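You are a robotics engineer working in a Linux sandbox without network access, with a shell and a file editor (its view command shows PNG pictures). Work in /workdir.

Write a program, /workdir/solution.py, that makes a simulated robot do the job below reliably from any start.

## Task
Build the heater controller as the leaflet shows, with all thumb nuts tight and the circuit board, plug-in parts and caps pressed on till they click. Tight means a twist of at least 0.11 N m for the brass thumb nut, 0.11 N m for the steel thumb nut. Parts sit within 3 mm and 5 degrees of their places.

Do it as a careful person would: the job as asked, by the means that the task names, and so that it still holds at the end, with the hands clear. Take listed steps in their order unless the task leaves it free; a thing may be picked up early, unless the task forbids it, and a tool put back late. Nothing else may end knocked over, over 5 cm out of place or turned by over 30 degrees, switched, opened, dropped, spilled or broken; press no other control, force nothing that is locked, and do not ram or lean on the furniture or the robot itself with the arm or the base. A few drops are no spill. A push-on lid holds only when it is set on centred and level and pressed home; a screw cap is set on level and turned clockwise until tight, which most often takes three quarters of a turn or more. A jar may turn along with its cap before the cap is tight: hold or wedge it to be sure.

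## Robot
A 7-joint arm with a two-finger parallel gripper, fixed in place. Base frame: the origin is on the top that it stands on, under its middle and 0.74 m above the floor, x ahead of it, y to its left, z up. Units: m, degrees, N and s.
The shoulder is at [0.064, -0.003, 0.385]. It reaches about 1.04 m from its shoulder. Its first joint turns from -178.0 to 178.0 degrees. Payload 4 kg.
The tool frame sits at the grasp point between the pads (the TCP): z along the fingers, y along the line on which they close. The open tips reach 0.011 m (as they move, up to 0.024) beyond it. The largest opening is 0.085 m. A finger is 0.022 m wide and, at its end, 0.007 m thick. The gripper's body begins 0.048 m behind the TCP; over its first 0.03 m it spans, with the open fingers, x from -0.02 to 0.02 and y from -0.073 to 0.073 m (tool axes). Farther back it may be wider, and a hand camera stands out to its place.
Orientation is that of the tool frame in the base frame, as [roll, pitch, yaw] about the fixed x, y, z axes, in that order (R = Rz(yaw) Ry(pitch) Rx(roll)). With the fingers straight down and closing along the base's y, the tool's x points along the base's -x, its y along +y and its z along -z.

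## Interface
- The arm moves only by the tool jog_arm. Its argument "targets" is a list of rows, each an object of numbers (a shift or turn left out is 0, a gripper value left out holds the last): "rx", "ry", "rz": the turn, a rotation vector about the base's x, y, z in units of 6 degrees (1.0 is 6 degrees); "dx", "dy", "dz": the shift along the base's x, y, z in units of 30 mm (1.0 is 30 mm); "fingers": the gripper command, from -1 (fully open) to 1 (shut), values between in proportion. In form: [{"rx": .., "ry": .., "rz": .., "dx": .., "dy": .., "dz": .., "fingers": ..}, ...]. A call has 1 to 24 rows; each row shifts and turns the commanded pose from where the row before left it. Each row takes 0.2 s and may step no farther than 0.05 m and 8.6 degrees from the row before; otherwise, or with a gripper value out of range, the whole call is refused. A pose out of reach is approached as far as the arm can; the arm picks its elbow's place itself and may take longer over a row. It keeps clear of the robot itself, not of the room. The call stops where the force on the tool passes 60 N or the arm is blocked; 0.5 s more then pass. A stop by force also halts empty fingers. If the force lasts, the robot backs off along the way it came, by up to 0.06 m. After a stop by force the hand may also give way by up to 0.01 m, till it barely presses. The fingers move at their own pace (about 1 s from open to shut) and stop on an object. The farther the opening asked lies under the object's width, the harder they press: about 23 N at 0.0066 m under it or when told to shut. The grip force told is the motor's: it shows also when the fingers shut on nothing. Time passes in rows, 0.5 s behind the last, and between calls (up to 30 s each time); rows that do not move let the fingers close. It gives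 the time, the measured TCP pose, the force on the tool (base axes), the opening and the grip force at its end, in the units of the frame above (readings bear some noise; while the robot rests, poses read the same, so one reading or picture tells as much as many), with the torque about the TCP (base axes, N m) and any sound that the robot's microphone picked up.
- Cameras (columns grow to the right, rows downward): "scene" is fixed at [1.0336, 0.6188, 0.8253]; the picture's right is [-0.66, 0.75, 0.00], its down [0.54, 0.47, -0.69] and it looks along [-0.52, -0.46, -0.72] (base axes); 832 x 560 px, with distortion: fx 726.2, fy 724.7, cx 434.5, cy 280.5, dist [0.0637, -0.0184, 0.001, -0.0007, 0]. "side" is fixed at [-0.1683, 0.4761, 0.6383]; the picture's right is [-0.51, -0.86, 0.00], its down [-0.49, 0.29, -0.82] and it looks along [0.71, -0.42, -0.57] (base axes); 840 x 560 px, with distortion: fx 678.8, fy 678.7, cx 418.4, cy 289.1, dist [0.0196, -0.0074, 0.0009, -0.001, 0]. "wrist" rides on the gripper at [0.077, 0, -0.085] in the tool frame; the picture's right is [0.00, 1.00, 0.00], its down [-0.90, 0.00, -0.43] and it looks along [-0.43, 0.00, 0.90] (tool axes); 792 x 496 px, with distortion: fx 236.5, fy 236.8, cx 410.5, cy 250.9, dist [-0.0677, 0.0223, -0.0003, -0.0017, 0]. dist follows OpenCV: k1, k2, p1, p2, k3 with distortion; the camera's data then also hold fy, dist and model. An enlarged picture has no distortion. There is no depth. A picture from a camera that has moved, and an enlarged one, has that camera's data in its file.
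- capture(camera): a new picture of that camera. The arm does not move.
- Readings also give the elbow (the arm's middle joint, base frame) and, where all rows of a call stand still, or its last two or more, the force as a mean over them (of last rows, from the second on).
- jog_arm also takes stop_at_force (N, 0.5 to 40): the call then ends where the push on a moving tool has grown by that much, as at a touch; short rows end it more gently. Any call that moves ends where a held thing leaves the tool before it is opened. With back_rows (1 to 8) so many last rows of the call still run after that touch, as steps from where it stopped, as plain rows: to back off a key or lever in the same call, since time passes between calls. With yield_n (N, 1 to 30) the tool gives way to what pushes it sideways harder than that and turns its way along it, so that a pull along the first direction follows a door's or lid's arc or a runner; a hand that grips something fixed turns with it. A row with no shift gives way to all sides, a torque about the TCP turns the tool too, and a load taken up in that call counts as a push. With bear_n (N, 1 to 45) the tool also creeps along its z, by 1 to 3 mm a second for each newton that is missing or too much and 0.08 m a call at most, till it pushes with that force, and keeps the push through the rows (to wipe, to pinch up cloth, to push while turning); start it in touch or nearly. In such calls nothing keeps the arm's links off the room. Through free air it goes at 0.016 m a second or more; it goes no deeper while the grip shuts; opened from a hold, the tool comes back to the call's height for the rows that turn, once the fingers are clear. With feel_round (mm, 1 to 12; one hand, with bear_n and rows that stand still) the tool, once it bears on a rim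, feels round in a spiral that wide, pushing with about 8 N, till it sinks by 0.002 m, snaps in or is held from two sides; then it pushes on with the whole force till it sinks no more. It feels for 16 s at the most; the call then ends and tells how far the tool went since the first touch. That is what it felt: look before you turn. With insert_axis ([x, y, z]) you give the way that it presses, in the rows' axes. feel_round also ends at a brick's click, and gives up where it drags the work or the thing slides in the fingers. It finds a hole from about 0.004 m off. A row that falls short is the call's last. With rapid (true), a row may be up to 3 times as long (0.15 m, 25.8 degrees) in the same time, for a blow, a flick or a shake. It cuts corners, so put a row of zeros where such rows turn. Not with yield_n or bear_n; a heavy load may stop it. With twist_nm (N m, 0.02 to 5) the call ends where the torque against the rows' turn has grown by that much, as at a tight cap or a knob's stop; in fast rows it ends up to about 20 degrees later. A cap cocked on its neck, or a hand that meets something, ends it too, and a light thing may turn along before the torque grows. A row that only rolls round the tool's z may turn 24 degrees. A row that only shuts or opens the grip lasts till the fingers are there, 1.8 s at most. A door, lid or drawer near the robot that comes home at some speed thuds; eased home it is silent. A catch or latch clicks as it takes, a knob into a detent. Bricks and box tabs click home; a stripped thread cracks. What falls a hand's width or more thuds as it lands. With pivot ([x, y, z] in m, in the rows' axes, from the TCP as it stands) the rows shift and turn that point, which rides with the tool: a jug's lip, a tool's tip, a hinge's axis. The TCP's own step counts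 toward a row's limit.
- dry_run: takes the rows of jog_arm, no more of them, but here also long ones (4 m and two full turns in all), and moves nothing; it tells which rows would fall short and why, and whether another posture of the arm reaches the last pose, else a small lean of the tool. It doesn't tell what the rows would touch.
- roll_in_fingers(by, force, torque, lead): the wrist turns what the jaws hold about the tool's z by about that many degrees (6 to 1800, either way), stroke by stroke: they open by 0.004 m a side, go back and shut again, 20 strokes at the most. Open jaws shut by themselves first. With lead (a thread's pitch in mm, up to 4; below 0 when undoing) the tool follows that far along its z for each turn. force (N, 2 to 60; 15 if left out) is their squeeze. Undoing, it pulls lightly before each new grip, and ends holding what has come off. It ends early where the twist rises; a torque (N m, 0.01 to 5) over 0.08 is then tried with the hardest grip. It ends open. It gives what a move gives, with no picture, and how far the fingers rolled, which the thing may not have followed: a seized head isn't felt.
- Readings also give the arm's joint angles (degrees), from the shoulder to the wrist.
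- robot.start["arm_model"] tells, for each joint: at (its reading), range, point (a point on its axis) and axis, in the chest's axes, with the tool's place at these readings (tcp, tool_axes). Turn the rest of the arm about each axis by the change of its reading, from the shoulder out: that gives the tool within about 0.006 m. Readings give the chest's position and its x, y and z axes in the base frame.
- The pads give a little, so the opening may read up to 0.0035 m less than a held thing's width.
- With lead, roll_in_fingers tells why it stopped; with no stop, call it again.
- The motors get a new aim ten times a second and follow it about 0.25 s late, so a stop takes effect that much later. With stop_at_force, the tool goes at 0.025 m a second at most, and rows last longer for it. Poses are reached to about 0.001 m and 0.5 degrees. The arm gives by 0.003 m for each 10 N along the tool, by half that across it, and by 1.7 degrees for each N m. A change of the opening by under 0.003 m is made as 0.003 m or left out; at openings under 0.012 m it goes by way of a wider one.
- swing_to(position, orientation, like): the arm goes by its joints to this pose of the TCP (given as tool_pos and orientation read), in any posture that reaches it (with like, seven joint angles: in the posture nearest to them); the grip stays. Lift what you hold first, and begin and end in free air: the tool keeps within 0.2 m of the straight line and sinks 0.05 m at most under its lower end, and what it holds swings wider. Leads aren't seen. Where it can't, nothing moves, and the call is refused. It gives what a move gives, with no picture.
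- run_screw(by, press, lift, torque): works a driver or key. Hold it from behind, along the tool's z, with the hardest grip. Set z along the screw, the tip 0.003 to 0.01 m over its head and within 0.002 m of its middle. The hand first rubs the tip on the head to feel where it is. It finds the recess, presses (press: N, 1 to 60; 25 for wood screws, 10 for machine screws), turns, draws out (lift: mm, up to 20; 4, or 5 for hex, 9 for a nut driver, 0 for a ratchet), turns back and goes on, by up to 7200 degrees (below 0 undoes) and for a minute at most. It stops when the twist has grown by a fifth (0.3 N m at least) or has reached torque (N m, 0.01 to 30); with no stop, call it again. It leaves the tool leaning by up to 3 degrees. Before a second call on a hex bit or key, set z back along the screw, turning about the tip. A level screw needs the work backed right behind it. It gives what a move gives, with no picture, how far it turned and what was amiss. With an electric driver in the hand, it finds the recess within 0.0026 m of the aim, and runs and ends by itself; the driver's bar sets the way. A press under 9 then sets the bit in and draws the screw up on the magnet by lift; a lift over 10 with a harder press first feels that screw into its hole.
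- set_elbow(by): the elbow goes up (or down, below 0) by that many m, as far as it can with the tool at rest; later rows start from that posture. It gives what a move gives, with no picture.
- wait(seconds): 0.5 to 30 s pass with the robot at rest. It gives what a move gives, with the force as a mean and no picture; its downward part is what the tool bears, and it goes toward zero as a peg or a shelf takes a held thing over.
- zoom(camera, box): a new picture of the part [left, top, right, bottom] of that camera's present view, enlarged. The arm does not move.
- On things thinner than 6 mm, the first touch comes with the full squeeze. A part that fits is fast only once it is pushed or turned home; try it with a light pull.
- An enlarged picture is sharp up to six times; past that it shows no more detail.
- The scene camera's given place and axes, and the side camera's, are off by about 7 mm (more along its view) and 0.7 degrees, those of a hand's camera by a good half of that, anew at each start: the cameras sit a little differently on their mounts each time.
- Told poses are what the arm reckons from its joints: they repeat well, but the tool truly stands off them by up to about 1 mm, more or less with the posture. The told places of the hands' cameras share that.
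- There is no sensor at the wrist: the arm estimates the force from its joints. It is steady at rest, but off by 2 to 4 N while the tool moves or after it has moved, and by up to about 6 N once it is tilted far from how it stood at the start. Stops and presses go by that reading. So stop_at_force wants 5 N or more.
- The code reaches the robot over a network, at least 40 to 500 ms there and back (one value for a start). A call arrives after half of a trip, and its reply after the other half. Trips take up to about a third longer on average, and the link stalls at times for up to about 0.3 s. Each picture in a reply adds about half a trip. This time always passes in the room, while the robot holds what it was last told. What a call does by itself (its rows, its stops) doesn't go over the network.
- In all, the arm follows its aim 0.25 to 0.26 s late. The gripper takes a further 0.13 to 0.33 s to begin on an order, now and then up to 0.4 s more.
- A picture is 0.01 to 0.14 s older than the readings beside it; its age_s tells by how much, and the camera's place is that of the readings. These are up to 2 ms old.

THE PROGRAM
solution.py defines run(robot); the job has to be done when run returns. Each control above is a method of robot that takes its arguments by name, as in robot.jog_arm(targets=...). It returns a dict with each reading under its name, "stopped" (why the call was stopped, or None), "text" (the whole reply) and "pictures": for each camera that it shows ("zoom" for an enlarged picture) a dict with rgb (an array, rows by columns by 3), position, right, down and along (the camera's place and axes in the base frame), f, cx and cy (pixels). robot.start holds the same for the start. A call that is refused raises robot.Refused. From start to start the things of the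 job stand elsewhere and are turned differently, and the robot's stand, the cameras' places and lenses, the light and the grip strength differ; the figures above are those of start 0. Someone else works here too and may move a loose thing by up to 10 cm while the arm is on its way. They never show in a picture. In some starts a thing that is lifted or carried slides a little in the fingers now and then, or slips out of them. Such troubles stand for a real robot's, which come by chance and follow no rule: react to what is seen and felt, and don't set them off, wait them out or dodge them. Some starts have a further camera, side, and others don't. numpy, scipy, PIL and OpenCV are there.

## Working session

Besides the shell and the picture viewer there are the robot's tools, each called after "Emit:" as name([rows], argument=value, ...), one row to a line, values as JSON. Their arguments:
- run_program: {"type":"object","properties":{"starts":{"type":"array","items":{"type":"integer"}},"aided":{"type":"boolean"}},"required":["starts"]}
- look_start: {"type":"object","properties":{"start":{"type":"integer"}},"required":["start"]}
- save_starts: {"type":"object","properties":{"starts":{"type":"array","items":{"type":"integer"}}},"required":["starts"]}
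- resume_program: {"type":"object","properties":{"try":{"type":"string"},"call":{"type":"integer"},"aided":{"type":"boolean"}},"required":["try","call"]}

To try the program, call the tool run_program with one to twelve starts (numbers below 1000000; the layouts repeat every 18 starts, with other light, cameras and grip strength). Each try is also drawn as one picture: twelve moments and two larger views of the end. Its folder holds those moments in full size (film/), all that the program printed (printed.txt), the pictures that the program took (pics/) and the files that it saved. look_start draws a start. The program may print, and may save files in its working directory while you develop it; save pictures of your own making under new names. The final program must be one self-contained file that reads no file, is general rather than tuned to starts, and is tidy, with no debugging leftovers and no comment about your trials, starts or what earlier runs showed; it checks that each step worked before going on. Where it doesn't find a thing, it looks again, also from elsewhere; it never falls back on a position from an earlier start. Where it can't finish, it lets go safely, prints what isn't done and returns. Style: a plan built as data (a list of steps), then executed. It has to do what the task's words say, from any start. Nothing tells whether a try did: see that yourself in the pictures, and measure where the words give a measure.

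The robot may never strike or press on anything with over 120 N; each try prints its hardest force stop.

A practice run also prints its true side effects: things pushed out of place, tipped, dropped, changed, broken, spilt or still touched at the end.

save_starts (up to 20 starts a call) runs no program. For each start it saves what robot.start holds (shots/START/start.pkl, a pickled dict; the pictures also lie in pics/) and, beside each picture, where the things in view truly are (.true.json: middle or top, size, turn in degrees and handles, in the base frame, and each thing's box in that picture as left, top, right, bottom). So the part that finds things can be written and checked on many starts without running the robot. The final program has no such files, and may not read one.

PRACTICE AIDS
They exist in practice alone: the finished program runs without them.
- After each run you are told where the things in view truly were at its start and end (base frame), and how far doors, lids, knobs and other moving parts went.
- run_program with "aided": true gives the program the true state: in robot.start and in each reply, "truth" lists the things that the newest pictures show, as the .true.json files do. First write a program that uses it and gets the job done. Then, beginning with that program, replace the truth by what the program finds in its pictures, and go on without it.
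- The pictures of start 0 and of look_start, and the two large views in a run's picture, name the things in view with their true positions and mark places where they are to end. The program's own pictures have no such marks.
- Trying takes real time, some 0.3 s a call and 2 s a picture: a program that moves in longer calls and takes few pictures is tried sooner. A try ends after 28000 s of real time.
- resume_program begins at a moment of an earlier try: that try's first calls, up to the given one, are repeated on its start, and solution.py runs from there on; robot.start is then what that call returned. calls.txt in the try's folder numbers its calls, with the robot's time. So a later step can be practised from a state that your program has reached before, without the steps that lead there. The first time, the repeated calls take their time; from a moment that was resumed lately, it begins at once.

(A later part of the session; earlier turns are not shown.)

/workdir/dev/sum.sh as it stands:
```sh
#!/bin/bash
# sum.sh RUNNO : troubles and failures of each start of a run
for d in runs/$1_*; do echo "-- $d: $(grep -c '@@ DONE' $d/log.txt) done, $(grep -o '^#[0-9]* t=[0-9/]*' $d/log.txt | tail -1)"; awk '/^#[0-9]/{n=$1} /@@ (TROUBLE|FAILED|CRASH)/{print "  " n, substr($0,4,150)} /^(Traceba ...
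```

Emit:
run_program(starts=[0,2,3,4,5,6,11,15])

```text
start 0: the program ran to its end; ended at 2071 s after 996 calls; force stops 0; side effects: none; picture: runs/016_start0/film.png
truly, at the start (base frame, m): gold heat sink middle [0.882, 0.109, 0.017], turned -100.0 degrees; white relay middle [0.759, 0.179, 0.021], turned 172.0 degrees; silver socket panel middle [0.287, -0.051, 0.036], turned -180.0 degrees; black mains panel middle [0.287, -0.109, 0.036], turned -180.0 degrees; teal vent panel middle [0.307, 0.056, 0.036], turned -180.0 degrees; teal vent panel middle [0.267, 0.003, 0.036], turned -180.0 degrees; black controller lid middle [0.76, -0.045, 0.027], turned -180.0 degrees; brass thumb nut middle [0.398, -0.087, 0.017], turned -86.0 degrees; brass thumb nut middle [0.281, 0.201, 0.006], turned 33.0 degrees; green circuit board middle [0.322, 0.13, 0.024], turned -180.0 degrees; red fuse middle [0.393, -0.044, 0.018], turned -136.0 degrees; blue timer module middle [0.756, 0.107, 0.018], turned -72.0 degrees; yellow capacitor middle [0.509, 0.099, 0.018], turned -100.0 degrees; purple sensor module middle [0.394, 0.127, 0.018], turned -38.0 degrees; steel thumb nut middle [0.427, 0.17, 0.017], turned 115.0 degrees; steel thumb nut middle [0.352, 0.183, 0.017], turned 116.0 degrees
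truly, at the end (base frame, m): gold heat sink middle [0.571, -0.008, 0.024], turned -179.0 degrees; white relay middle [0.572, -0.008, 0.04], turned -179.0 degrees; silver socket panel middle [0.52, 0.054, 0.043], turned -179.0 degrees; black mains panel middle [0.522, -0.071, 0.043], turned -179.0 degrees; teal vent panel middle [0.611, -0.008, 0.043], turned -89.0 degrees; teal vent panel middle [0.431, -0.01, 0.043], turned 91.0 degrees; black controller lid middle [0.521, -0.009, 0.076], turned -179.0 degrees; brass thumb nut middle [0.572, -0.032, 0.056], turned -16.0 degrees; brass thumb nut middle [0.571, 0.016, 0.056], turned -48.0 degrees; green circuit board middle [0.492, -0.029, 0.031], turned -179.0 degrees; red fuse middle [0.523, -0.029, 0.042], turned -179.0 degrees; blue timer module middle [0.502, -0.029, 0.042], turned 1.0 degrees; yellow capacitor middle [0.481, -0.029, 0.042], turned 1.0 degrees; purple sensor module middle [0.46, -0.03, 0.042], turned 1.0 degrees; steel thumb nut middle [0.427, 0.145, 0.017], turned -166.0 degrees; steel thumb nut middle [0.352, 0.183, 0.017], turned 115.0 degrees
seated 14 troubles 7

start 2: the program ran to its end; ended at 2778 s after 1281 calls; force stops 0; side effects: none; picture: runs/016_start2/film.png
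truly, at the start (base frame, m): gold heat sink middle [0.861, -0.349, 0.017], turned -64.0 degrees; white relay middle [0.805, -0.244, 0.021], turned -63.0 degrees; silver socket panel middle [0.343, -0.062, 0.036], turned 135.0 degrees; black mains panel middle [0.303, -0.103, 0.036], turned 135.0 degrees; teal vent panel middle [0.433, -0.001, 0.036], turned 135.0 degrees; teal vent panel middle [0.368, -0.01, 0.036], turned 135.0 degrees; black controller lid middle [0.683, -0.392, 0.027], turned 135.0 degrees; brass thumb nut middle [0.458, 0.153, 0.017], turned 99.0 degrees; brass thumb nut middle [0.317, 0.102, 0.006], turned -173.0 degrees; green circuit board middle [0.496, 0.041, 0.024], turned 135.0 degrees; red fuse middle [0.499, -0.044, 0.018], turned -24.0 degrees; blue timer module middle [0.526, -0.023, 0.018], turned 69.0 degrees; yellow capacitor middle [0.766, -0.16, 0.018], turned 7.0 degrees; purple sensor module middle [0.641, 0.001, 0.011], turned 23.0 degrees; steel thumb nut middle [0.244, -0.11, 0.017], turned -97.0 degrees; steel thumb nut middle [0.44, 0.201, 0.008], turned 144.0 degrees
truly, at the end (base frame, m): gold heat sink middle [0.574, -0.235, 0.024], turned -45.0 degrees; white relay middle [0.574, -0.235, 0.04], turned -45.0 degrees; silver socket panel middle [0.583, -0.155, 0.043], turned 135.0 degrees; black mains panel middle [0.495, -0.243, 0.043], turned 135.0 degrees; teal vent panel middle [0.603, -0.263, 0.043], turned -135.0 degrees; teal vent panel middle [0.475, -0.136, 0.043], turned 45.0 degrees; black controller lid middle [0.538, -0.199, 0.076], turned 135.0 degrees; brass thumb nut middle [0.592, -0.218, 0.056], turned 54.0 degrees; brass thumb nut middle [0.558, -0.252, 0.056], turned -47.0 degrees; green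 circuit board middle [0.504, -0.192, 0.031], turned 135.0 degrees; red fuse middle [0.526, -0.215, 0.042], turned -45.0 degrees; blue timer module middle [0.511, -0.2, 0.042], turned 135.0 degrees; yellow capacitor middle [0.496, -0.185, 0.042], turned -45.0 degrees; purple sensor module middle [0.482, -0.17, 0.042], turned -45.0 degrees; steel thumb nut middle [0.412, 0.126, 0.017], turned 110.0 degrees; steel thumb nut middle [0.44, 0.201, 0.008], turned 144.0 degrees
seated 14 troubles 7

start 3: the program ran to its end; ended at 2183 s after 924 calls; force stops 0; side effects: none; picture: runs/016_start3/film.png
truly, at the start (base frame, m): gold heat sink middle [0.865, 0.164, 0.017], turned 61.0 degrees; white relay middle [0.767, 0.177, 0.021], turned -86.0 degrees; silver socket panel middle [0.287, -0.001, 0.036], turned -180.0 degrees; black mains panel middle [0.287, -0.059, 0.036], turned -180.0 degrees; teal vent panel middle [0.307, 0.106, 0.036], turned -180.0 degrees; teal vent panel middle [0.267, 0.053, 0.036], turned -180.0 degrees; black controller lid middle [0.76, 0.005, 0.027], turned -180.0 degrees; brass thumb nut middle [0.4, 0.124, 0.017], turned 37.0 degrees; brass thumb nut middle [0.256, 0.199, 0.017], turned -22.0 degrees; green circuit board middle [0.322, 0.18, 0.024], turned -180.0 degrees; red fuse middle [0.716, 0.231, 0.018], turned 35.0 degrees; blue timer module middle [0.761, 0.234, 0.018], turned 68.0 degrees; yellow capacitor middle [0.202, 0.256, 0.009], turned 113.0 degrees; purple sensor module middle [0.418, 0.254, 0.009], turned 102.0 degrees; steel thumb nut middle [0.264, -0.129, 0.017], turned 123.0 degrees; steel thumb nut middle [0.305, 0.253, 0.008], turned 176.0 degrees
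truly, at the end (base frame, m): gold heat sink middle [0.573, 0.04, 0.024], turned -180.0 degrees; white relay middle [0.573, 0.04, 0.04], turned 180.0 degrees; silver socket panel middle [0.523, 0.102, 0.043], turned 180.0 degrees; black mains panel middle [0.523, -0.022, 0.043], turned 180.0 degrees; teal vent panel middle [0.613, 0.04, 0.043], turned -90.0 degrees; teal vent panel middle [0.432, 0.04, 0.043], turned 90.0 degrees; black controller lid middle [0.523, 0.039, 0.076], turned 180.0 degrees; brass thumb nut middle [0.573, 0.016, 0.056], turned -95.0 degrees; brass thumb nut middle [0.573, 0.064, 0.056], turned -21.0 degrees; green circuit board middle [0.493, 0.02, 0.031], turned 180.0 degrees; red fuse middle [0.524, 0.02, 0.042], turned 180.0 degrees; blue timer module middle [0.503, 0.02, 0.042], turned -1.0 degrees; yellow capacitor middle [0.482, 0.02, 0.042], turned 180.0 degrees; purple sensor module middle [0.461, 0.02, 0.042], turned 0.0 degrees; steel thumb nut middle [0.264, -0.129, 0.017], turned 123.0 degrees; steel thumb nut middle [0.305, 0.253, 0.008], turned 176.0 degrees
seated 13 troubles 6

start 4: the program ran to its end; ended at 2614 s after 1044 calls; force stops 0; side effects: none; picture: runs/016_start4/film.png
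truly, at the start (base frame, m): gold heat sink middle [0.848, 0.161, 0.017], turned -13.0 degrees; white relay middle [0.747, 0.165, 0.021], turned -180.0 degrees; silver socket panel middle [0.287, -0.001, 0.036], turned -180.0 degrees; black mains panel middle [0.287, -0.059, 0.036], turned -180.0 degrees; teal vent panel middle [0.307, 0.106, 0.036], turned -180.0 degrees; teal vent panel middle [0.267, 0.053, 0.036], turned -180.0 degrees; black controller lid middle [0.76, 0.005, 0.027], turned -180.0 degrees; brass thumb nut middle [0.145, 0.203, 0.008], turned 97.0 degrees; brass thumb nut middle [0.503, 0.257, 0.008], turned -176.0 degrees; green circuit board middle [0.322, 0.18, 0.024], turned -180.0 degrees; red fuse middle [0.592, 0.151, 0.018], turned 174.0 degrees; blue timer module middle [0.703, 0.142, 0.018], turned 8.0 degrees; yellow capacitor middle [0.719, 0.229, 0.018], turned -25.0 degrees; purple sensor module middle [0.451, 0.177, 0.018], turned -75.0 degrees; steel thumb nut middle [0.511, 0.135, 0.017], turned 137.0 degrees; steel thumb nut middle [0.397, 0.042, 0.017], turned 60.0 degrees
truly, at the end (base frame, m): gold heat sink middle [0.573, 0.039, 0.024], turned 180.0 degrees; white relay middle [0.573, 0.039, 0.04], turned 180.0 degrees; silver socket panel middle [0.523, 0.103, 0.043], turned 180.0 degrees; black mains panel middle [0.523, -0.022, 0.043], turned 180.0 degrees; teal vent panel middle [0.433, 0.04, 0.043], turned -90.0 degrees; teal vent panel middle [0.613, 0.039, 0.043], turned 90.0 degrees; black controller lid middle [0.523, 0.039, 0.076], turned 180.0 degrees; brass thumb nut middle [0.572, 0.015, 0.056], turned 179.0 degrees; brass thumb nut middle [0.573, 0.063, 0.056], turned -109.0 degrees; green circuit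 board middle [0.492, 0.02, 0.031], turned 180.0 degrees; red fuse middle [0.524, 0.02, 0.042], turned -1.0 degrees; blue timer module middle [0.503, 0.02, 0.042], turned 180.0 degrees; yellow capacitor middle [0.482, 0.02, 0.042], turned 180.0 degrees; purple sensor module middle [0.461, 0.02, 0.042], turned -1.0 degrees; steel thumb nut middle [0.612, 0.098, 0.076], turned 63.0 degrees; steel thumb nut middle [0.397, 0.042, 0.017], turned 60.0 degrees
seated 14 troubles 9

start 5: the program ran to its end; ended at 2645 s after 957 calls; force stops 0; side effects: none; picture: runs/016_start5/film.png
truly, at the start (base frame, m): gold heat sink middle [0.864, 0.225, 0.017], turned -81.0 degrees; white relay middle [0.715, 0.224, 0.021], turned -86.0 degrees; silver socket panel middle [0.287, 0.099, 0.036], turned -180.0 degrees; black mains panel middle [0.287, 0.041, 0.036], turned -180.0 degrees; teal vent panel middle [0.307, 0.206, 0.036], turned -180.0 degrees; teal vent panel middle [0.267, 0.153, 0.036], turned -180.0 degrees; black controller lid middle [0.76, 0.105, 0.027], turned -180.0 degrees; brass thumb nut middle [0.175, 0.115, 0.017], turned 116.0 degrees; brass thumb nut middle [0.234, 0.239, 0.017], turned 138.0 degrees; green circuit board middle [0.322, 0.28, 0.024], turned -180.0 degrees; red fuse middle [0.814, 0.276, 0.018], turned 88.0 degrees; blue timer module middle [0.476, 0.306, 0.018], turned -154.0 degrees; yellow capacitor middle [0.259, 0.177, 0.018], turned -18.0 degrees; purple sensor module middle [0.351, 0.138, 0.018], turned 2.0 degrees; steel thumb nut middle [0.525, 0.326, 0.017], turned -116.0 degrees; steel thumb nut middle [0.404, 0.109, 0.017], turned 88.0 degrees
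truly, at the end (base frame, m): gold heat sink middle [0.571, 0.14, 0.024], turned 1.0 degrees; white relay middle [0.571, 0.141, 0.04], turned -179.0 degrees; silver socket panel middle [0.52, 0.203, 0.043], turned -179.0 degrees; black mains panel middle [0.521, 0.078, 0.043], turned -179.0 degrees; teal vent panel middle [0.611, 0.141, 0.043], turned -89.0 degrees; teal vent panel middle [0.43, 0.139, 0.043], turned -89.0 degrees; black controller lid middle [0.521, 0.14, 0.076], turned -179.0 degrees; brass thumb nut middle [0.57, 0.164, 0.056], turned 84.0 degrees; brass thumb nut middle [0.571, 0.116, 0.056], turned 52.0 degrees; green circuit board middle [0.491, 0.12, 0.031], turned -179.0 degrees; red fuse middle [0.522, 0.12, 0.042], turned 1.0 degrees; blue timer module middle [0.501, 0.12, 0.042], turned 0.0 degrees; yellow capacitor middle [0.48, 0.119, 0.042], turned -179.0 degrees; purple sensor module middle [0.459, 0.119, 0.042], turned -179.0 degrees; steel thumb nut middle [0.646, 0.151, 0.017], turned 83.0 degrees; steel thumb nut middle [0.404, 0.109, 0.017], turned 88.0 degrees
seated 14 troubles 8

start 6: the program ran to its end; ended at 2281 s after 1042 calls; force stops 0; side effects: none; picture: runs/016_start6/film.png
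truly, at the start (base frame, m): gold heat sink middle [0.86, -0.367, 0.017], turned 72.0 degrees; white relay middle [0.819, -0.239, 0.021], turned 111.0 degrees; silver socket panel middle [0.343, -0.062, 0.036], turned 135.0 degrees; black mains panel middle [0.303, -0.103, 0.036], turned 135.0 degrees; teal vent panel middle [0.433, -0.001, 0.036], turned 135.0 degrees; teal vent panel middle [0.368, -0.01, 0.036], turned 135.0 degrees; black controller lid middle [0.683, -0.392, 0.027], turned 135.0 degrees; brass thumb nut middle [0.462, 0.132, 0.017], turned 41.0 degrees; brass thumb nut middle [0.288, 0.069, 0.008], turned -133.0 degrees; green circuit board middle [0.496, 0.041, 0.024], turned 135.0 degrees; red fuse middle [0.726, -0.294, 0.018], turned -23.0 degrees; blue timer module middle [0.597, -0.097, 0.018], turned -144.0 degrees; yellow capacitor middle [0.697, -0.236, 0.018], turned -169.0 degrees; purple sensor module middle [0.771, -0.337, 0.018], turned -171.0 degrees; steel thumb nut middle [0.622, -0.131, 0.017], turned 113.0 degrees; steel thumb nut middle [0.425, -0.066, 0.017], turned 175.0 degrees
truly, at the end (base frame, m): gold heat sink middle [0.575, -0.235, 0.024], turned 135.0 degrees; white relay middle [0.575, -0.235, 0.04], turned -45.0 degrees; silver socket panel middle [0.583, -0.154, 0.043], turned 135.0 degrees; black mains panel middle [0.496, -0.243, 0.043], turned 135.0 degrees; teal vent panel middle [0.603, -0.263, 0.043], turned -135.0 degrees; teal vent panel middle [0.475, -0.136, 0.043], turned -135.0 degrees; black controller lid middle [0.539, -0.2, 0.076], turned 135.0 degrees; brass thumb nut middle [0.592, -0.217, 0.056], turned -49.0 degrees; brass thumb nut middle [0.558, -0.251, 0.056], turned -14.0 degrees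; green circuit board middle [0.504, -0.192, 0.031], turned 135.0 degrees; red fuse middle [0.526, -0.214, 0.042], turned -45.0 degrees; blue timer module middle [0.511, -0.2, 0.042], turned 135.0 degrees; yellow capacitor middle [0.497, -0.185, 0.042], turned 135.0 degrees; purple sensor module middle [0.482, -0.17, 0.042], turned -45.0 degrees; steel thumb nut middle [0.413, 0.127, 0.017], turned -108.0 degrees; steel thumb nut middle [0.425, -0.066, 0.017], turned 175.0 degrees
seated 14 troubles 7

start 11: the program ran to its end; ended at 2694 s after 1198 calls; force stops 0; side effects: none; picture: runs/016_start11/film.png
truly, at the start (base frame, m): gold heat sink middle [0.547, -0.188, 0.015], turned -38.0 degrees; white relay middle [0.605, -0.089, 0.021], turned 68.0 degrees; silver socket panel middle [0.399, 0.413, 0.036], turned 90.0 degrees; black mains panel middle [0.341, 0.413, 0.036], turned 90.0 degrees; teal vent panel middle [0.506, 0.393, 0.036], turned 90.0 degrees; teal vent panel middle [0.453, 0.433, 0.036], turned 90.0 degrees; black controller lid middle [0.405, -0.06, 0.027], turned 90.0 degrees; brass thumb nut middle [0.652, 0.261, 0.008], turned -93.0 degrees; brass thumb nut middle [0.476, 0.521, 0.017], turned 17.0 degrees; green circuit board middle [0.58, 0.378, 0.024], turned 90.0 degrees; red fuse middle [0.654, 0.398, 0.009], turned 0.0 degrees; blue timer module middle [0.535, -0.029, 0.018], turned -142.0 degrees; yellow capacitor middle [0.637, 0.106, 0.018], turned 6.0 degrees; purple sensor module middle [0.543, 0.036, 0.018], turned -179.0 degrees; steel thumb nut middle [0.53, 0.247, 0.017], turned -178.0 degrees; steel thumb nut middle [0.282, 0.441, 0.017], turned 143.0 degrees
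truly, at the end (base frame, m): gold heat sink middle [0.439, 0.128, 0.024], turned 90.0 degrees; white relay middle [0.44, 0.128, 0.04], turned 90.0 degrees; silver socket panel middle [0.502, 0.177, 0.043], turned 90.0 degrees; black mains panel middle [0.378, 0.177, 0.043], turned 90.0 degrees; teal vent panel middle [0.44, 0.267, 0.043], turned 180.0 degrees; teal vent panel middle [0.439, 0.088, 0.043], turned 180.0 degrees; black controller lid middle [0.44, 0.178, 0.076], turned 90.0 degrees; brass thumb nut middle [0.415, 0.128, 0.056], turned -102.0 degrees; brass thumb nut middle [0.463, 0.127, 0.056], turned -19.0 degrees; green circuit board middle [0.42, 0.208, 0.031], turned 90.0 degrees; red fuse middle [0.42, 0.176, 0.042], turned -90.0 degrees; blue timer module middle [0.42, 0.197, 0.042], turned 90.0 degrees; yellow capacitor middle [0.42, 0.218, 0.042], turned -90.0 degrees; purple sensor module middle [0.42, 0.239, 0.042], turned 90.0 degrees; steel thumb nut middle [0.53, 0.247, 0.017], turned -178.0 degrees; steel thumb nut middle [0.498, 0.088, 0.076], turned -43.0 degrees
seated 14 troubles 7

start 15: the program ran to its end; ended at 2289 s after 1116 calls; force stops 0; side effects: none; picture: runs/016_start15/film.png
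truly, at the start (base frame, m): gold heat sink middle [0.839, 0.299, 0.017], turned 49.0 degrees; white relay middle [0.621, 0.335, 0.021], turned 78.0 degrees; silver socket panel middle [0.287, 0.099, 0.036], turned -180.0 degrees; black mains panel middle [0.287, 0.041, 0.036], turned -180.0 degrees; teal vent panel middle [0.307, 0.206, 0.036], turned -180.0 degrees; teal vent panel middle [0.267, 0.153, 0.036], turned -180.0 degrees; black controller lid middle [0.76, 0.105, 0.027], turned -180.0 degrees; brass thumb nut middle [0.428, 0.235, 0.017], turned -21.0 degrees; brass thumb nut middle [0.174, 0.305, 0.017], turned 55.0 degrees; green circuit board middle [0.322, 0.28, 0.024], turned -180.0 degrees; red fuse middle [0.515, 0.044, 0.018], turned 161.0 degrees; blue timer module middle [0.744, 0.304, 0.018], turned -152.0 degrees; yellow capacitor middle [0.492, 0.248, 0.018], turned -91.0 degrees; purple sensor module middle [0.693, 0.323, 0.018], turned 106.0 degrees; steel thumb nut middle [0.178, 0.066, 0.017], turned -153.0 degrees; steel thumb nut middle [0.135, 0.171, 0.006], turned -130.0 degrees
truly, at the end (base frame, m): gold heat sink middle [0.573, 0.139, 0.024], turned 0.0 degrees; white relay middle [0.573, 0.14, 0.04], turned 0.0 degrees; silver socket panel middle [0.523, 0.203, 0.043], turned 180.0 degrees; black mains panel middle [0.522, 0.078, 0.043], turned 180.0 degrees; teal vent panel middle [0.613, 0.14, 0.043], turned -90.0 degrees; teal vent panel middle [0.432, 0.14, 0.043], turned -90.0 degrees; black controller lid middle [0.523, 0.139, 0.076], turned -180.0 degrees; brass thumb nut middle [0.572, 0.164, 0.056], turned 84.0 degrees; brass thumb nut middle [0.572, 0.116, 0.056], turned -115.0 degrees; green circuit board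 middle [0.492, 0.12, 0.031], turned 180.0 degrees; red fuse middle [0.524, 0.12, 0.042], turned 0.0 degrees; blue timer module middle [0.503, 0.12, 0.042], turned 180.0 degrees; yellow capacitor middle [0.482, 0.12, 0.042], turned 0.0 degrees; purple sensor module middle [0.461, 0.12, 0.042], turned 0.0 degrees; steel thumb nut middle [0.178, 0.066, 0.017], turned -153.0 degrees; steel thumb nut middle [0.135, 0.171, 0.006], turned -130.0 degrees
seated 13 troubles 6
```

```bash
cd /workdir; dev/sum.sh 016 | cut -c1-200 | tail -120; wc -l src/*
```

```text
-- runs/016_start0: 14 done, #996 t=2071/1570
  #614 TROUBLE purple plug the purple plug has slipped out
  #922 TROUBLE steel nut the chassis has been moved
  #952 TROUBLE steel nut the chassis has been moved
  #961 TROUBLE steel nut the chassis has been moved
  #970 TROUBLE steel nut the chassis has been moved
  #979 TROUBLE steel nut the chassis has been moved
  #988 TROUBLE steel nut the chassis has been moved
  #989 FAILED steel nut [-1.02 0.12 32.69 | 179.82 1.86 -180.00] 206s
-- runs/016_start11: 14 done, #1198 t=2694/1782
  #528 TROUBLE yellow plug the yellow plug won't come upright
  #910 TROUBLE steel nut the steel nut does not sit right
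  #914 TROUBLE steel nut the steel nut is no longer where it was
  #990 TROUBLE steel nut the steel nut was not found
  #1058 TROUBLE steel nut the steel nut was not found
  #1129 TROUBLE steel nut the steel nut was not found
  #1196 TROUBLE steel nut the steel nut was not found
  #1197 FAILED steel nut None 458s
-- runs/016_start15: 13 done, #1116 t=2289/1565
  #867 TROUBLE lid the lid can't be made out in the fingers
  #902 TROUBLE lid the lid does not sit right
  #913 TROUBLE lid the lid does not sit right
  #983 TROUBLE lid the lid was not found
  #1046 TROUBLE lid the lid was not found
  #1114 TROUBLE lid the lid was not found
  #1115 FAILED lid None 301s
-- runs/016_start2: 14 done, #1281 t=2778/1871
  #298 TROUBLE red plug the red plug is no longer where it was
  #922 TROUBLE steel nut the steel nut does not sit right
  #994 TROUBLE steel nut the chassis has been moved
  #1002 TROUBLE steel nut the chassis has been moved
  #1087 TROUBLE steel nut the steel nut won't come upright
  #1183 TROUBLE steel nut the steel nut won't come upright
  #1279 TROUBLE steel nut the steel nut won't come upright
  #1280 FAILED steel nut [-320.29 140.14 -6.20 | 0.01 0.13 79.73] 567s
-- runs/016_start3: 13 done, #924 t=2183/1527
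  #892 TROUBLE lid the lid does not sit right
  #898 TROUBLE lid there is no way to take the lid
  #904 TROUBLE lid there is no way to take the lid
  #910 TROUBLE lid there is no way to take the lid
  #916 TROUBLE lid there is no way to take the lid
  #922 TROUBLE lid there is no way to take the lid
  #923 FAILED lid [-2.83 -2.68 14.01 | 9.18 4.84 -0.60] 145s
-- runs/016_start4: 14 done, #1044 t=2614/1803
  #193 TROUBLE brass nut the brass nut is no longer where it was
  #521 TROUBLE yellow plug the yellow plug was not gripped
  #730 TROUBLE silver panel the silver panel can't be made out in the fingers
  #976 TROUBLE steel nut the steel nut does not sit right
  #986 TROUBLE steel nut the steel nut was not gripped
  #1000 TROUBLE steel nut the steel nut was not gripped
  #1014 TROUBLE steel nut the steel nut was not gripped
  #1028 TROUBLE steel nut the steel nut was not gripped
  #1042 TROUBLE steel nut the steel nut was not gripped
  #1043 FAILED steel nut [88.47 56.97 50.27 | -6.38 -4.46 -54.92] 250s
-- runs/016_start5: 14 done, #957 t=2645/1777
  #444 TROUBLE yellow plug the arm was stopped on its way (the held thing left the tool; the commanded pose is now the measured one)
  #460 TROUBLE yellow plug the arm was stopped on its way (the held thing left the tool; the commanded pose is now the measured one)
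  #902 TROUBLE steel nut the steel nut does not sit right
  #919 TROUBLE steel nut there is no way to take the steel nut
  #928 TROUBLE steel nut there is no way to take the steel nut
  #937 TROUBLE steel nut there is no way to take the steel nut
  #946 TROUBLE steel nut there is no way to take the steel nut
  #955 TROUBLE steel nut there is no way to take the steel nut
  #956 FAILED steel nut [124.56 11.24 5.19 | -179.83 2.23 11.98] 254s
-- runs/016_start6: 14 done, #1042 t=2281/1654
  #108 TROUBLE relay the relay is no longer where it was
  #921 TROUBLE steel nut the steel nut does not sit right
  #1001 TROUBLE steel nut the chassis has been moved
  #1009 TROUBLE steel nut the chassis has been moved
  #1017 TROUBLE steel nut the chassis has been moved
  #1025 TROUBLE steel nut the chassis has been moved
  #1033 TROUBLE steel nut the chassis has been moved
  #1034 FAILED steel nut [-0.17 0.15 26.64 | -179.80 -0.05 -15.00] 264s
   205 src/10_geometry.py
   248 src/20_models.py
   287 src/30_vision.py
   159 src/35_finder.py
   208 src/40_arm.py
   313 src/50_bench.py
   176 src/60_grasps.py
   289 src/70_skills.py
    59 src/80_plan.py
  1944 total
```

```bash
cd /workdir; cat src/70_skills.py
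```

```text
# ------------------------------------------------------------------------------------ handling parts

CARRY_HEIGHT = 0.085        # of a carried part's underside over the chassis' plate
THREAD_PITCH = 0.8          # mm
ATTEMPTS = 6


class Fitter:
    """Takes parts up, carries them, fits them and checks them."""

    def __init__(self, place):
        self.place, self.hand, self.planner = place, place.hand, Planner(place)
        self.grasp = self.origin = None     # how the last part was held, and where it was taken from

    def take(self, part, grasp, access):
        """Closes the fingers on a part that lies at rest."""
        place, hand = self.place, self.hand
        hand.grip(access.opening)
        place.travel(part.pose @ grasp.pose @ shift(z=-APPROACH), access.angles)
        view, seen = hand.look(part.corners, 0.008), Body(part.shape, part.pose)
        if refine([view], seen, spread(1, 0.15, 0.3, 1), place.obstacles(part), 0.002) > 0.6 * part.score:
            part.pose = seen.pose
        elif part.doubted is None or np.linalg.norm(part.middle - part.doubted) > 0.002:
            part.doubted = part.middle
            raise Trouble(f"the {part.name} is no longer where it was")
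        goal = part.pose @ grasp.pose
        blocked = hand.move(goal @ shift(z=-0.022), 0.01) or hand.move(goal, 0.005, stop_at_force=12)
        if not blocked:
            hand.grip(0)
        if blocked or not max(grasp.width - 0.0045, MM) < hand.width < grasp.width + 0.003:
            self.let_go(part, access.opening)
            raise Trouble(f"the {part.name} was not gripped")
        x, _, z = (inverse(hand.tool) @ goal)[:3, 3]
        self.grasp, self.origin = replace(grasp), replace(access, place=part.pose)
        part.pose, part.held = shift(x, 0, z) @ inverse(grasp.pose), True

    def lift(self, part):
        """Raises the held part to where it can be carried, but never the chassis with it."""
        lowest = apply(self.hand.tool, part.corners)[:, 2].min()
        height = max(self.place.bench.pose[2, 3] + CARRY_HEIGHT - lowest, 0.025)
        if self.hand.rise(height, 0.005, stop_at_force=9) and self.still_held(part):
            self.let_go(part, self.origin.opening)
            raise Trouble(f"the {part.name} is stuck")

    def let_go(self, part, opening):
        """Opens the fingers and draws them out."""
        hand = self.hand
        if part.held:
            part.pose, part.held = hand.tool @ part.pose, False
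        if apart(hand.aim, hand.tool)[0] > 0.002:
            hand.move(shift(z=hand.tool[2, 3] - hand.aim[2, 3] - MM) @ hand.aim, 0.004)
        hand.grip(opening)
        hand.move(hand.aim @ shift(z=-APPROACH), 0.012)

    def still_held(self, part):
        """Whether the part is in the fingers; if it has slipped out, it is taken to lie right below."""
        if part.held and self.hand.width < max(self.grasp.width - 0.0045, MM):
            part.pose, part.held = self.hand.tool @ part.pose, False
            part.pose = shift(z=self.place.level + part.shape.half.min() - part.middle[2]) @ part.pose
        return part.held

    def see_held(self, part, overviews=None, leeway=0.5 * MM):
        """Measures how the part sits in the fingers. If it is off by more than leeway, it has slid or swung."""
        if not self.still_held(part):
            raise Trouble(f"the {part.name} has slipped out")
        hand, before, firm = self.hand, part.pose, np.r_[np.array([1.0, 0.2, 0.3]) * MM, np.radians([0.5, 2.0, 0.5])]
        views = [hand.look(apply(hand.tool, part.corners), 0.012)]
        views += hand.watch(apply(hand.tool, part.corners), 0.02) if overviews is None else overviews
        score = refine(views, part, firm, [], 0.002)
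        pivot = shift(z=tip_reach(hand.width) - 0.007)
        swung = [pivot @ turn("y", angle) @ inverse(pivot) @ before for angle in np.r_[-40:-10:2, -10:10, 10:41:2]]
        slides = np.arange(-10, 16, 0.25)[:, None] * MM * unit(-hand.tool[2, :3] * (1, 0, 1))
        slides = np.vstack([slides, lattice(np.arange(-8, 8.1, 0.8), [0], np.arange(-8, 12, 0.8)) * MM])
        found = search(views, part.shape, swung, slides, 0.5 * MM, held=True)[:4]
        bodies = [Body(part.shape, pose, held=True) for _, pose in found]
        scores = [refine(views, body, firm / 2, [], 0.001) for body in bodies]
        if max(scores) > score + (0.06 if apart(part.pose, before)[0] < leeway else 0.0):
            score, part.pose = max(scores), bodies[int(np.argmax(scores))].pose
        part.score, self.grasp.pose = max(score, 0.5), inverse(part.pose)
        if match(views[:1], part)[0] < 0.3:
            raise Trouble(f"the {part.name} can't be made out in the fingers")

    def hover(self, access, grasp, height):
        """Brings the hand that high over where it holds a part in this grasp at this place."""
        goal = shift(z=height) @ access.place @ grasp.pose
        angles = self.place.arm.refine(goal, access.angles)
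        if angles is None:
            raise NoWay("the arm can't get over the place")
        self.place.travel(goal, angles)

    def set_down(self, part, access):
        """Leaves the held part on the bench."""
        if access.cost == np.inf:
            raise NoWay(f"there is no place to put the {part.name} down")
        self.hover(access, self.grasp, 0.04)
        self.see_held(part, [])
        goal = access.place @ self.grasp.pose
        self.hand.move(shift(z=0.008) @ goal, 0.012)
        self.hand.move(shift(z=-0.7 * MM) @ goal, 0.002, stop_at_force=6)
        self.let_go(part, access.opening)

    def first_access(self, part, aims):
        """The first of the aims that can be met with the part as it is held: (rank, access)."""
        for rank, (allowed, targets) in enumerate(aims):
            access = self.planner.best_access(part, self.grasp, targets(self.grasp) if allowed(self.grasp) < np.inf else ())
            if access.cost < np.inf:
                return rank, access
        return len(aims), self.origin

    def fetch(self, part, step, seats):
        """Gets the part into the hand in a grasp that suits its seat, regrasping as needed."""
        for _ in range(5):
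            if not part.held:
                self.place.locate(part)
            aims = list(self.planner.aims(part, step, seats))
            if not part.held:
                choices = (self.planner.best_grasp(part, part.pose, *aim)[1:] for aim in aims)
                grasp, access = next((choice for choice in choices if choice[0]), (None, None))
                if grasp is None:
                    raise Trouble(f"there is no way to take the {part.name}")
                self.take(part, grasp, access)
                self.lift(part)
                self.see_held(part, [] if part.kind.patch else None, leeway=1.3 * MM)
            rank, access = self.first_access(part, aims)
            if rank == 0:
                return access
            self.set_down(part, access)
        raise Trouble(f"the {part.name} won't come upright")

    def align(self, part, step, receiver, access):
        """Brings the held part just over its seat, by pictures that show both, and notes the seat as seen."""
        place, hand = self.place, self.hand
        relative, views = step.nearest_seat(receiver, access.place), []
        for count in range(5):
            around = apply(receiver.pose @ relative, part.shape.corners)
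            views.append(hand.look(np.vstack([around, around + step.entry * MM * UP]), 0.03))
            overviews = hand.watch(np.vstack([place.chassis.corners, apply(hand.tool, part.corners)]))
            if count == 0:
                place.follow_chassis(overviews)
                if apart(receiver.pose @ relative, access.place)[0] > 0.006:
                    raise Trouble("the chassis has been moved")
            seen = place.sighted(receiver, views, part)
            for view in overviews:
                view.camera = seen @ inverse(receiver.pose) @ view.camera
            self.see_held(part, overviews)
            access.place = seen @ relative
            goal = shift(z=(step.entry + 2.5) * MM) @ access.place @ self.grasp.pose
            corners = apply(part.pose, part.shape.corners[:8])
            miss = apply(goal, corners) - apply(hand.tool, corners)
            if count == 4 or np.linalg.norm(miss[:, :2], axis=1).max() < step.play * MM and miss[:, 2].min() > -0.002:
                break
            if count == 0 and miss[:, 2].mean() < -0.006:
                hand.move(goal, 0.008)
            else:
                error = difference(goal, hand.tool)
                hand.move(nudged(hand.aim, error * (0.75 if np.abs(miss).max() < 0.0015 else 1)), 0.004)

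    def put_in(self, part, step, receiver, access):
        """Lowers the held part into its seat, or as far as it goes onto its thread."""
        hand, rim = self.hand, (step.entry - 2.5) * MM

        def height():
            return (hand.tool @ part.pose)[2, 3] - access.place[2, 3] if self.still_held(part) else 0.0

        self.hover(access, self.grasp, (step.entry + 22) * MM)
        for attempt in range(4):
            self.align(part, step, receiver, access)
            hand.heard = ""
            hand.rise(-height() - 0.003, 0.004, stop_at_force=7)
            if attempt and height() > rim:
                hand.feel(12, 2)
            if step.fastening == "press" and not hand.clicked and self.still_held(part):
                hand.rise(-height() - 0.013, 0.002, stop_at_force=22)
                if not hand.clicked:
                    self.see_held(part, [])
            elif step.fastening == "lay" and 0.0025 < height() < rim:
                hand.rise(-height() - 0.005, 0.004, stop_at_force=12)
            if not self.still_held(part):
                raise Trouble(f"the {part.name} has slipped out")
            if hand.clicked or height() < (rim / 2 if step.fastening == "lay" else rim):
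                return
            if hand.move(shift(z=(step.entry + 5) * MM) @ access.place @ self.grasp.pose, 0.005, stop_at_force=9):
                return
        raise Trouble(f"the {part.name} does not go in")

    def push(self, part, access, force):
        """Presses on the middle of a part with the shut fingers."""
        hand = self.hand
        top = frame((0, 0, part.shape.corners[:, 2].max()), self.grasp.pose[:3, :3]) @ shift(z=-tip_reach(0))
        over = max(part.pose[2, 3] - access.place[2, 3], 0) + 0.015
        hand.grip(0)
        self.hover(access, Grasp(top, 0.0), over)
        hand.rise(-over - 0.02, 0.003, stop_at_force=force)
        hand.move(shift(z=over + 0.03) @ access.place @ top, 0.012)

    def lay(self, part, access):
        """Lets go of the part, or eases it down if it has been let go of too high."""
        if part.held:
            self.let_go(part, access.opening)
        else:
            self.push(part, access, 12)
        return True

    def press(self, part, access):
        """Lets go and, if the part hasn't clicked yet, pushes it home. Tells if it clicked."""
        if part.held:
            self.let_go(part, access.opening)
        if not self.hand.clicked:
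            self.push(part, access, 38)
        return self.hand.clicked

    def screw(self, part, access):
        """Runs a nut down its stud and tightens it, then once more and harder. Tells if it got tight."""
        hand, stops = self.hand, 0
        if not part.held:
            self.take(part, self.grasp, access)
        for _ in range(7):
            stopped = hand.do("roll_in_fingers", by=900, force=15 + 10 * stops, torque=0.14 + 0.06 * stops, lead=THREAD_PITCH)
            stops = stops + 1 if "twist" in (stopped or "") else 0
            if stops == 2 or hand.width < 0.01:
                break
            centred = access.place[:3, 3] + (self.grasp.pose[2, 3] + MM) * UP
            hand.move(frame(centred, hand.aim[:3, :3]), 0.002, stop_at_force=8)
        self.let_go(part, access.opening)
        return stops == 2

    def check(self, part, step, receiver, access):
        """Looks at the part from two sides and tells whether it sits in its seat."""
        place, hand, relative = self.place, self.hand, step.nearest_seat(receiver, access.place)
        part.pose = access.place
        views = [hand.look(part.corners, 0.025)]
        with suppress(NoWay):
            place.travel(*place.vantage(part, views))
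            views.append(hand.look(part.corners, 0.025))
        place.follow_chassis(hand.watch(place.chassis.corners))
        part.pose, others = receiver.pose @ relative, place.obstacles(part)
        seat = place.sighted(receiver, views, part) @ relative
        shifts = grid(0.0015, 0.0005, np.arange(-1.5, step.entry + 6, 0.5) * MM)
        part.pose = search(views, part.shape, [seat], shifts, 0.0005, others, points=200)[0][1]
        part.score = refine(views, part, spread(0.7, 1, 1, 1), others, 0.001)
        miss, angle = difference(part.pose, seat)[:3], apart(part.pose, seat)[1]
        access.place = receiver.pose @ relative
        part.pose = access.place @ inverse(seat) @ part.pose
        part.started = part.score > 0.45 and miss[2] < (step.entry - 1.5) * MM
        return part.score > 0.45 and np.linalg.norm(miss) < 0.0026 and angle < 4

    def recover(self, part):
        """Gets the hand back into free air after a trouble."""
        with suppress(Trouble):
            if self.still_held(part):
                self.lift(part)
            else:
                self.hand.rise(0.03)

    def fit_part(self, part, step):
        """Does one step of the plan and tells whether it worked."""
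        receiver = next((other for other in self.place.parts if other.name == step.onto), self.place.chassis)
        fasten, access = {"lay": self.lay, "press": self.press, "screw": self.screw}[step.fastening], None
        for _ in range(ATTEMPTS):
            try:
                if not part.started:
                    access = self.fetch(part, step, step.seats(receiver))
                    self.put_in(part, step, receiver, access)
                part.started = False
                fast = fasten(part, access)
                if not self.check(part, step, receiver, access):
                    raise Trouble(f"the {part.name} does not sit right")
                if not fast:
                    raise Trouble(f"the {part.name} is not fast yet")
                part.seated = True
                return True
            except Trouble as trouble:
                print(f"Trouble: {trouble}.")
                self.recover(part)
        return False

    def withdraw(self):
        """Puts down whatever is still in the fingers and takes the hand clear."""
        part = self.place.held
        if part and self.still_held(part):
            with suppress(Trouble):
                self.set_down(part, self.first_access(part, list(self.planner.aims(part, None, []))[1:])[1])
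        with suppress(Trouble):
            if part and self.still_held(part):
                self.hand.rise(self.place.level - self.hand.tool[2, 3], 0.005, stop_at_force=6)
                self.let_go(part, self.origin.opening)
            self.hand.rise(0.08)
```

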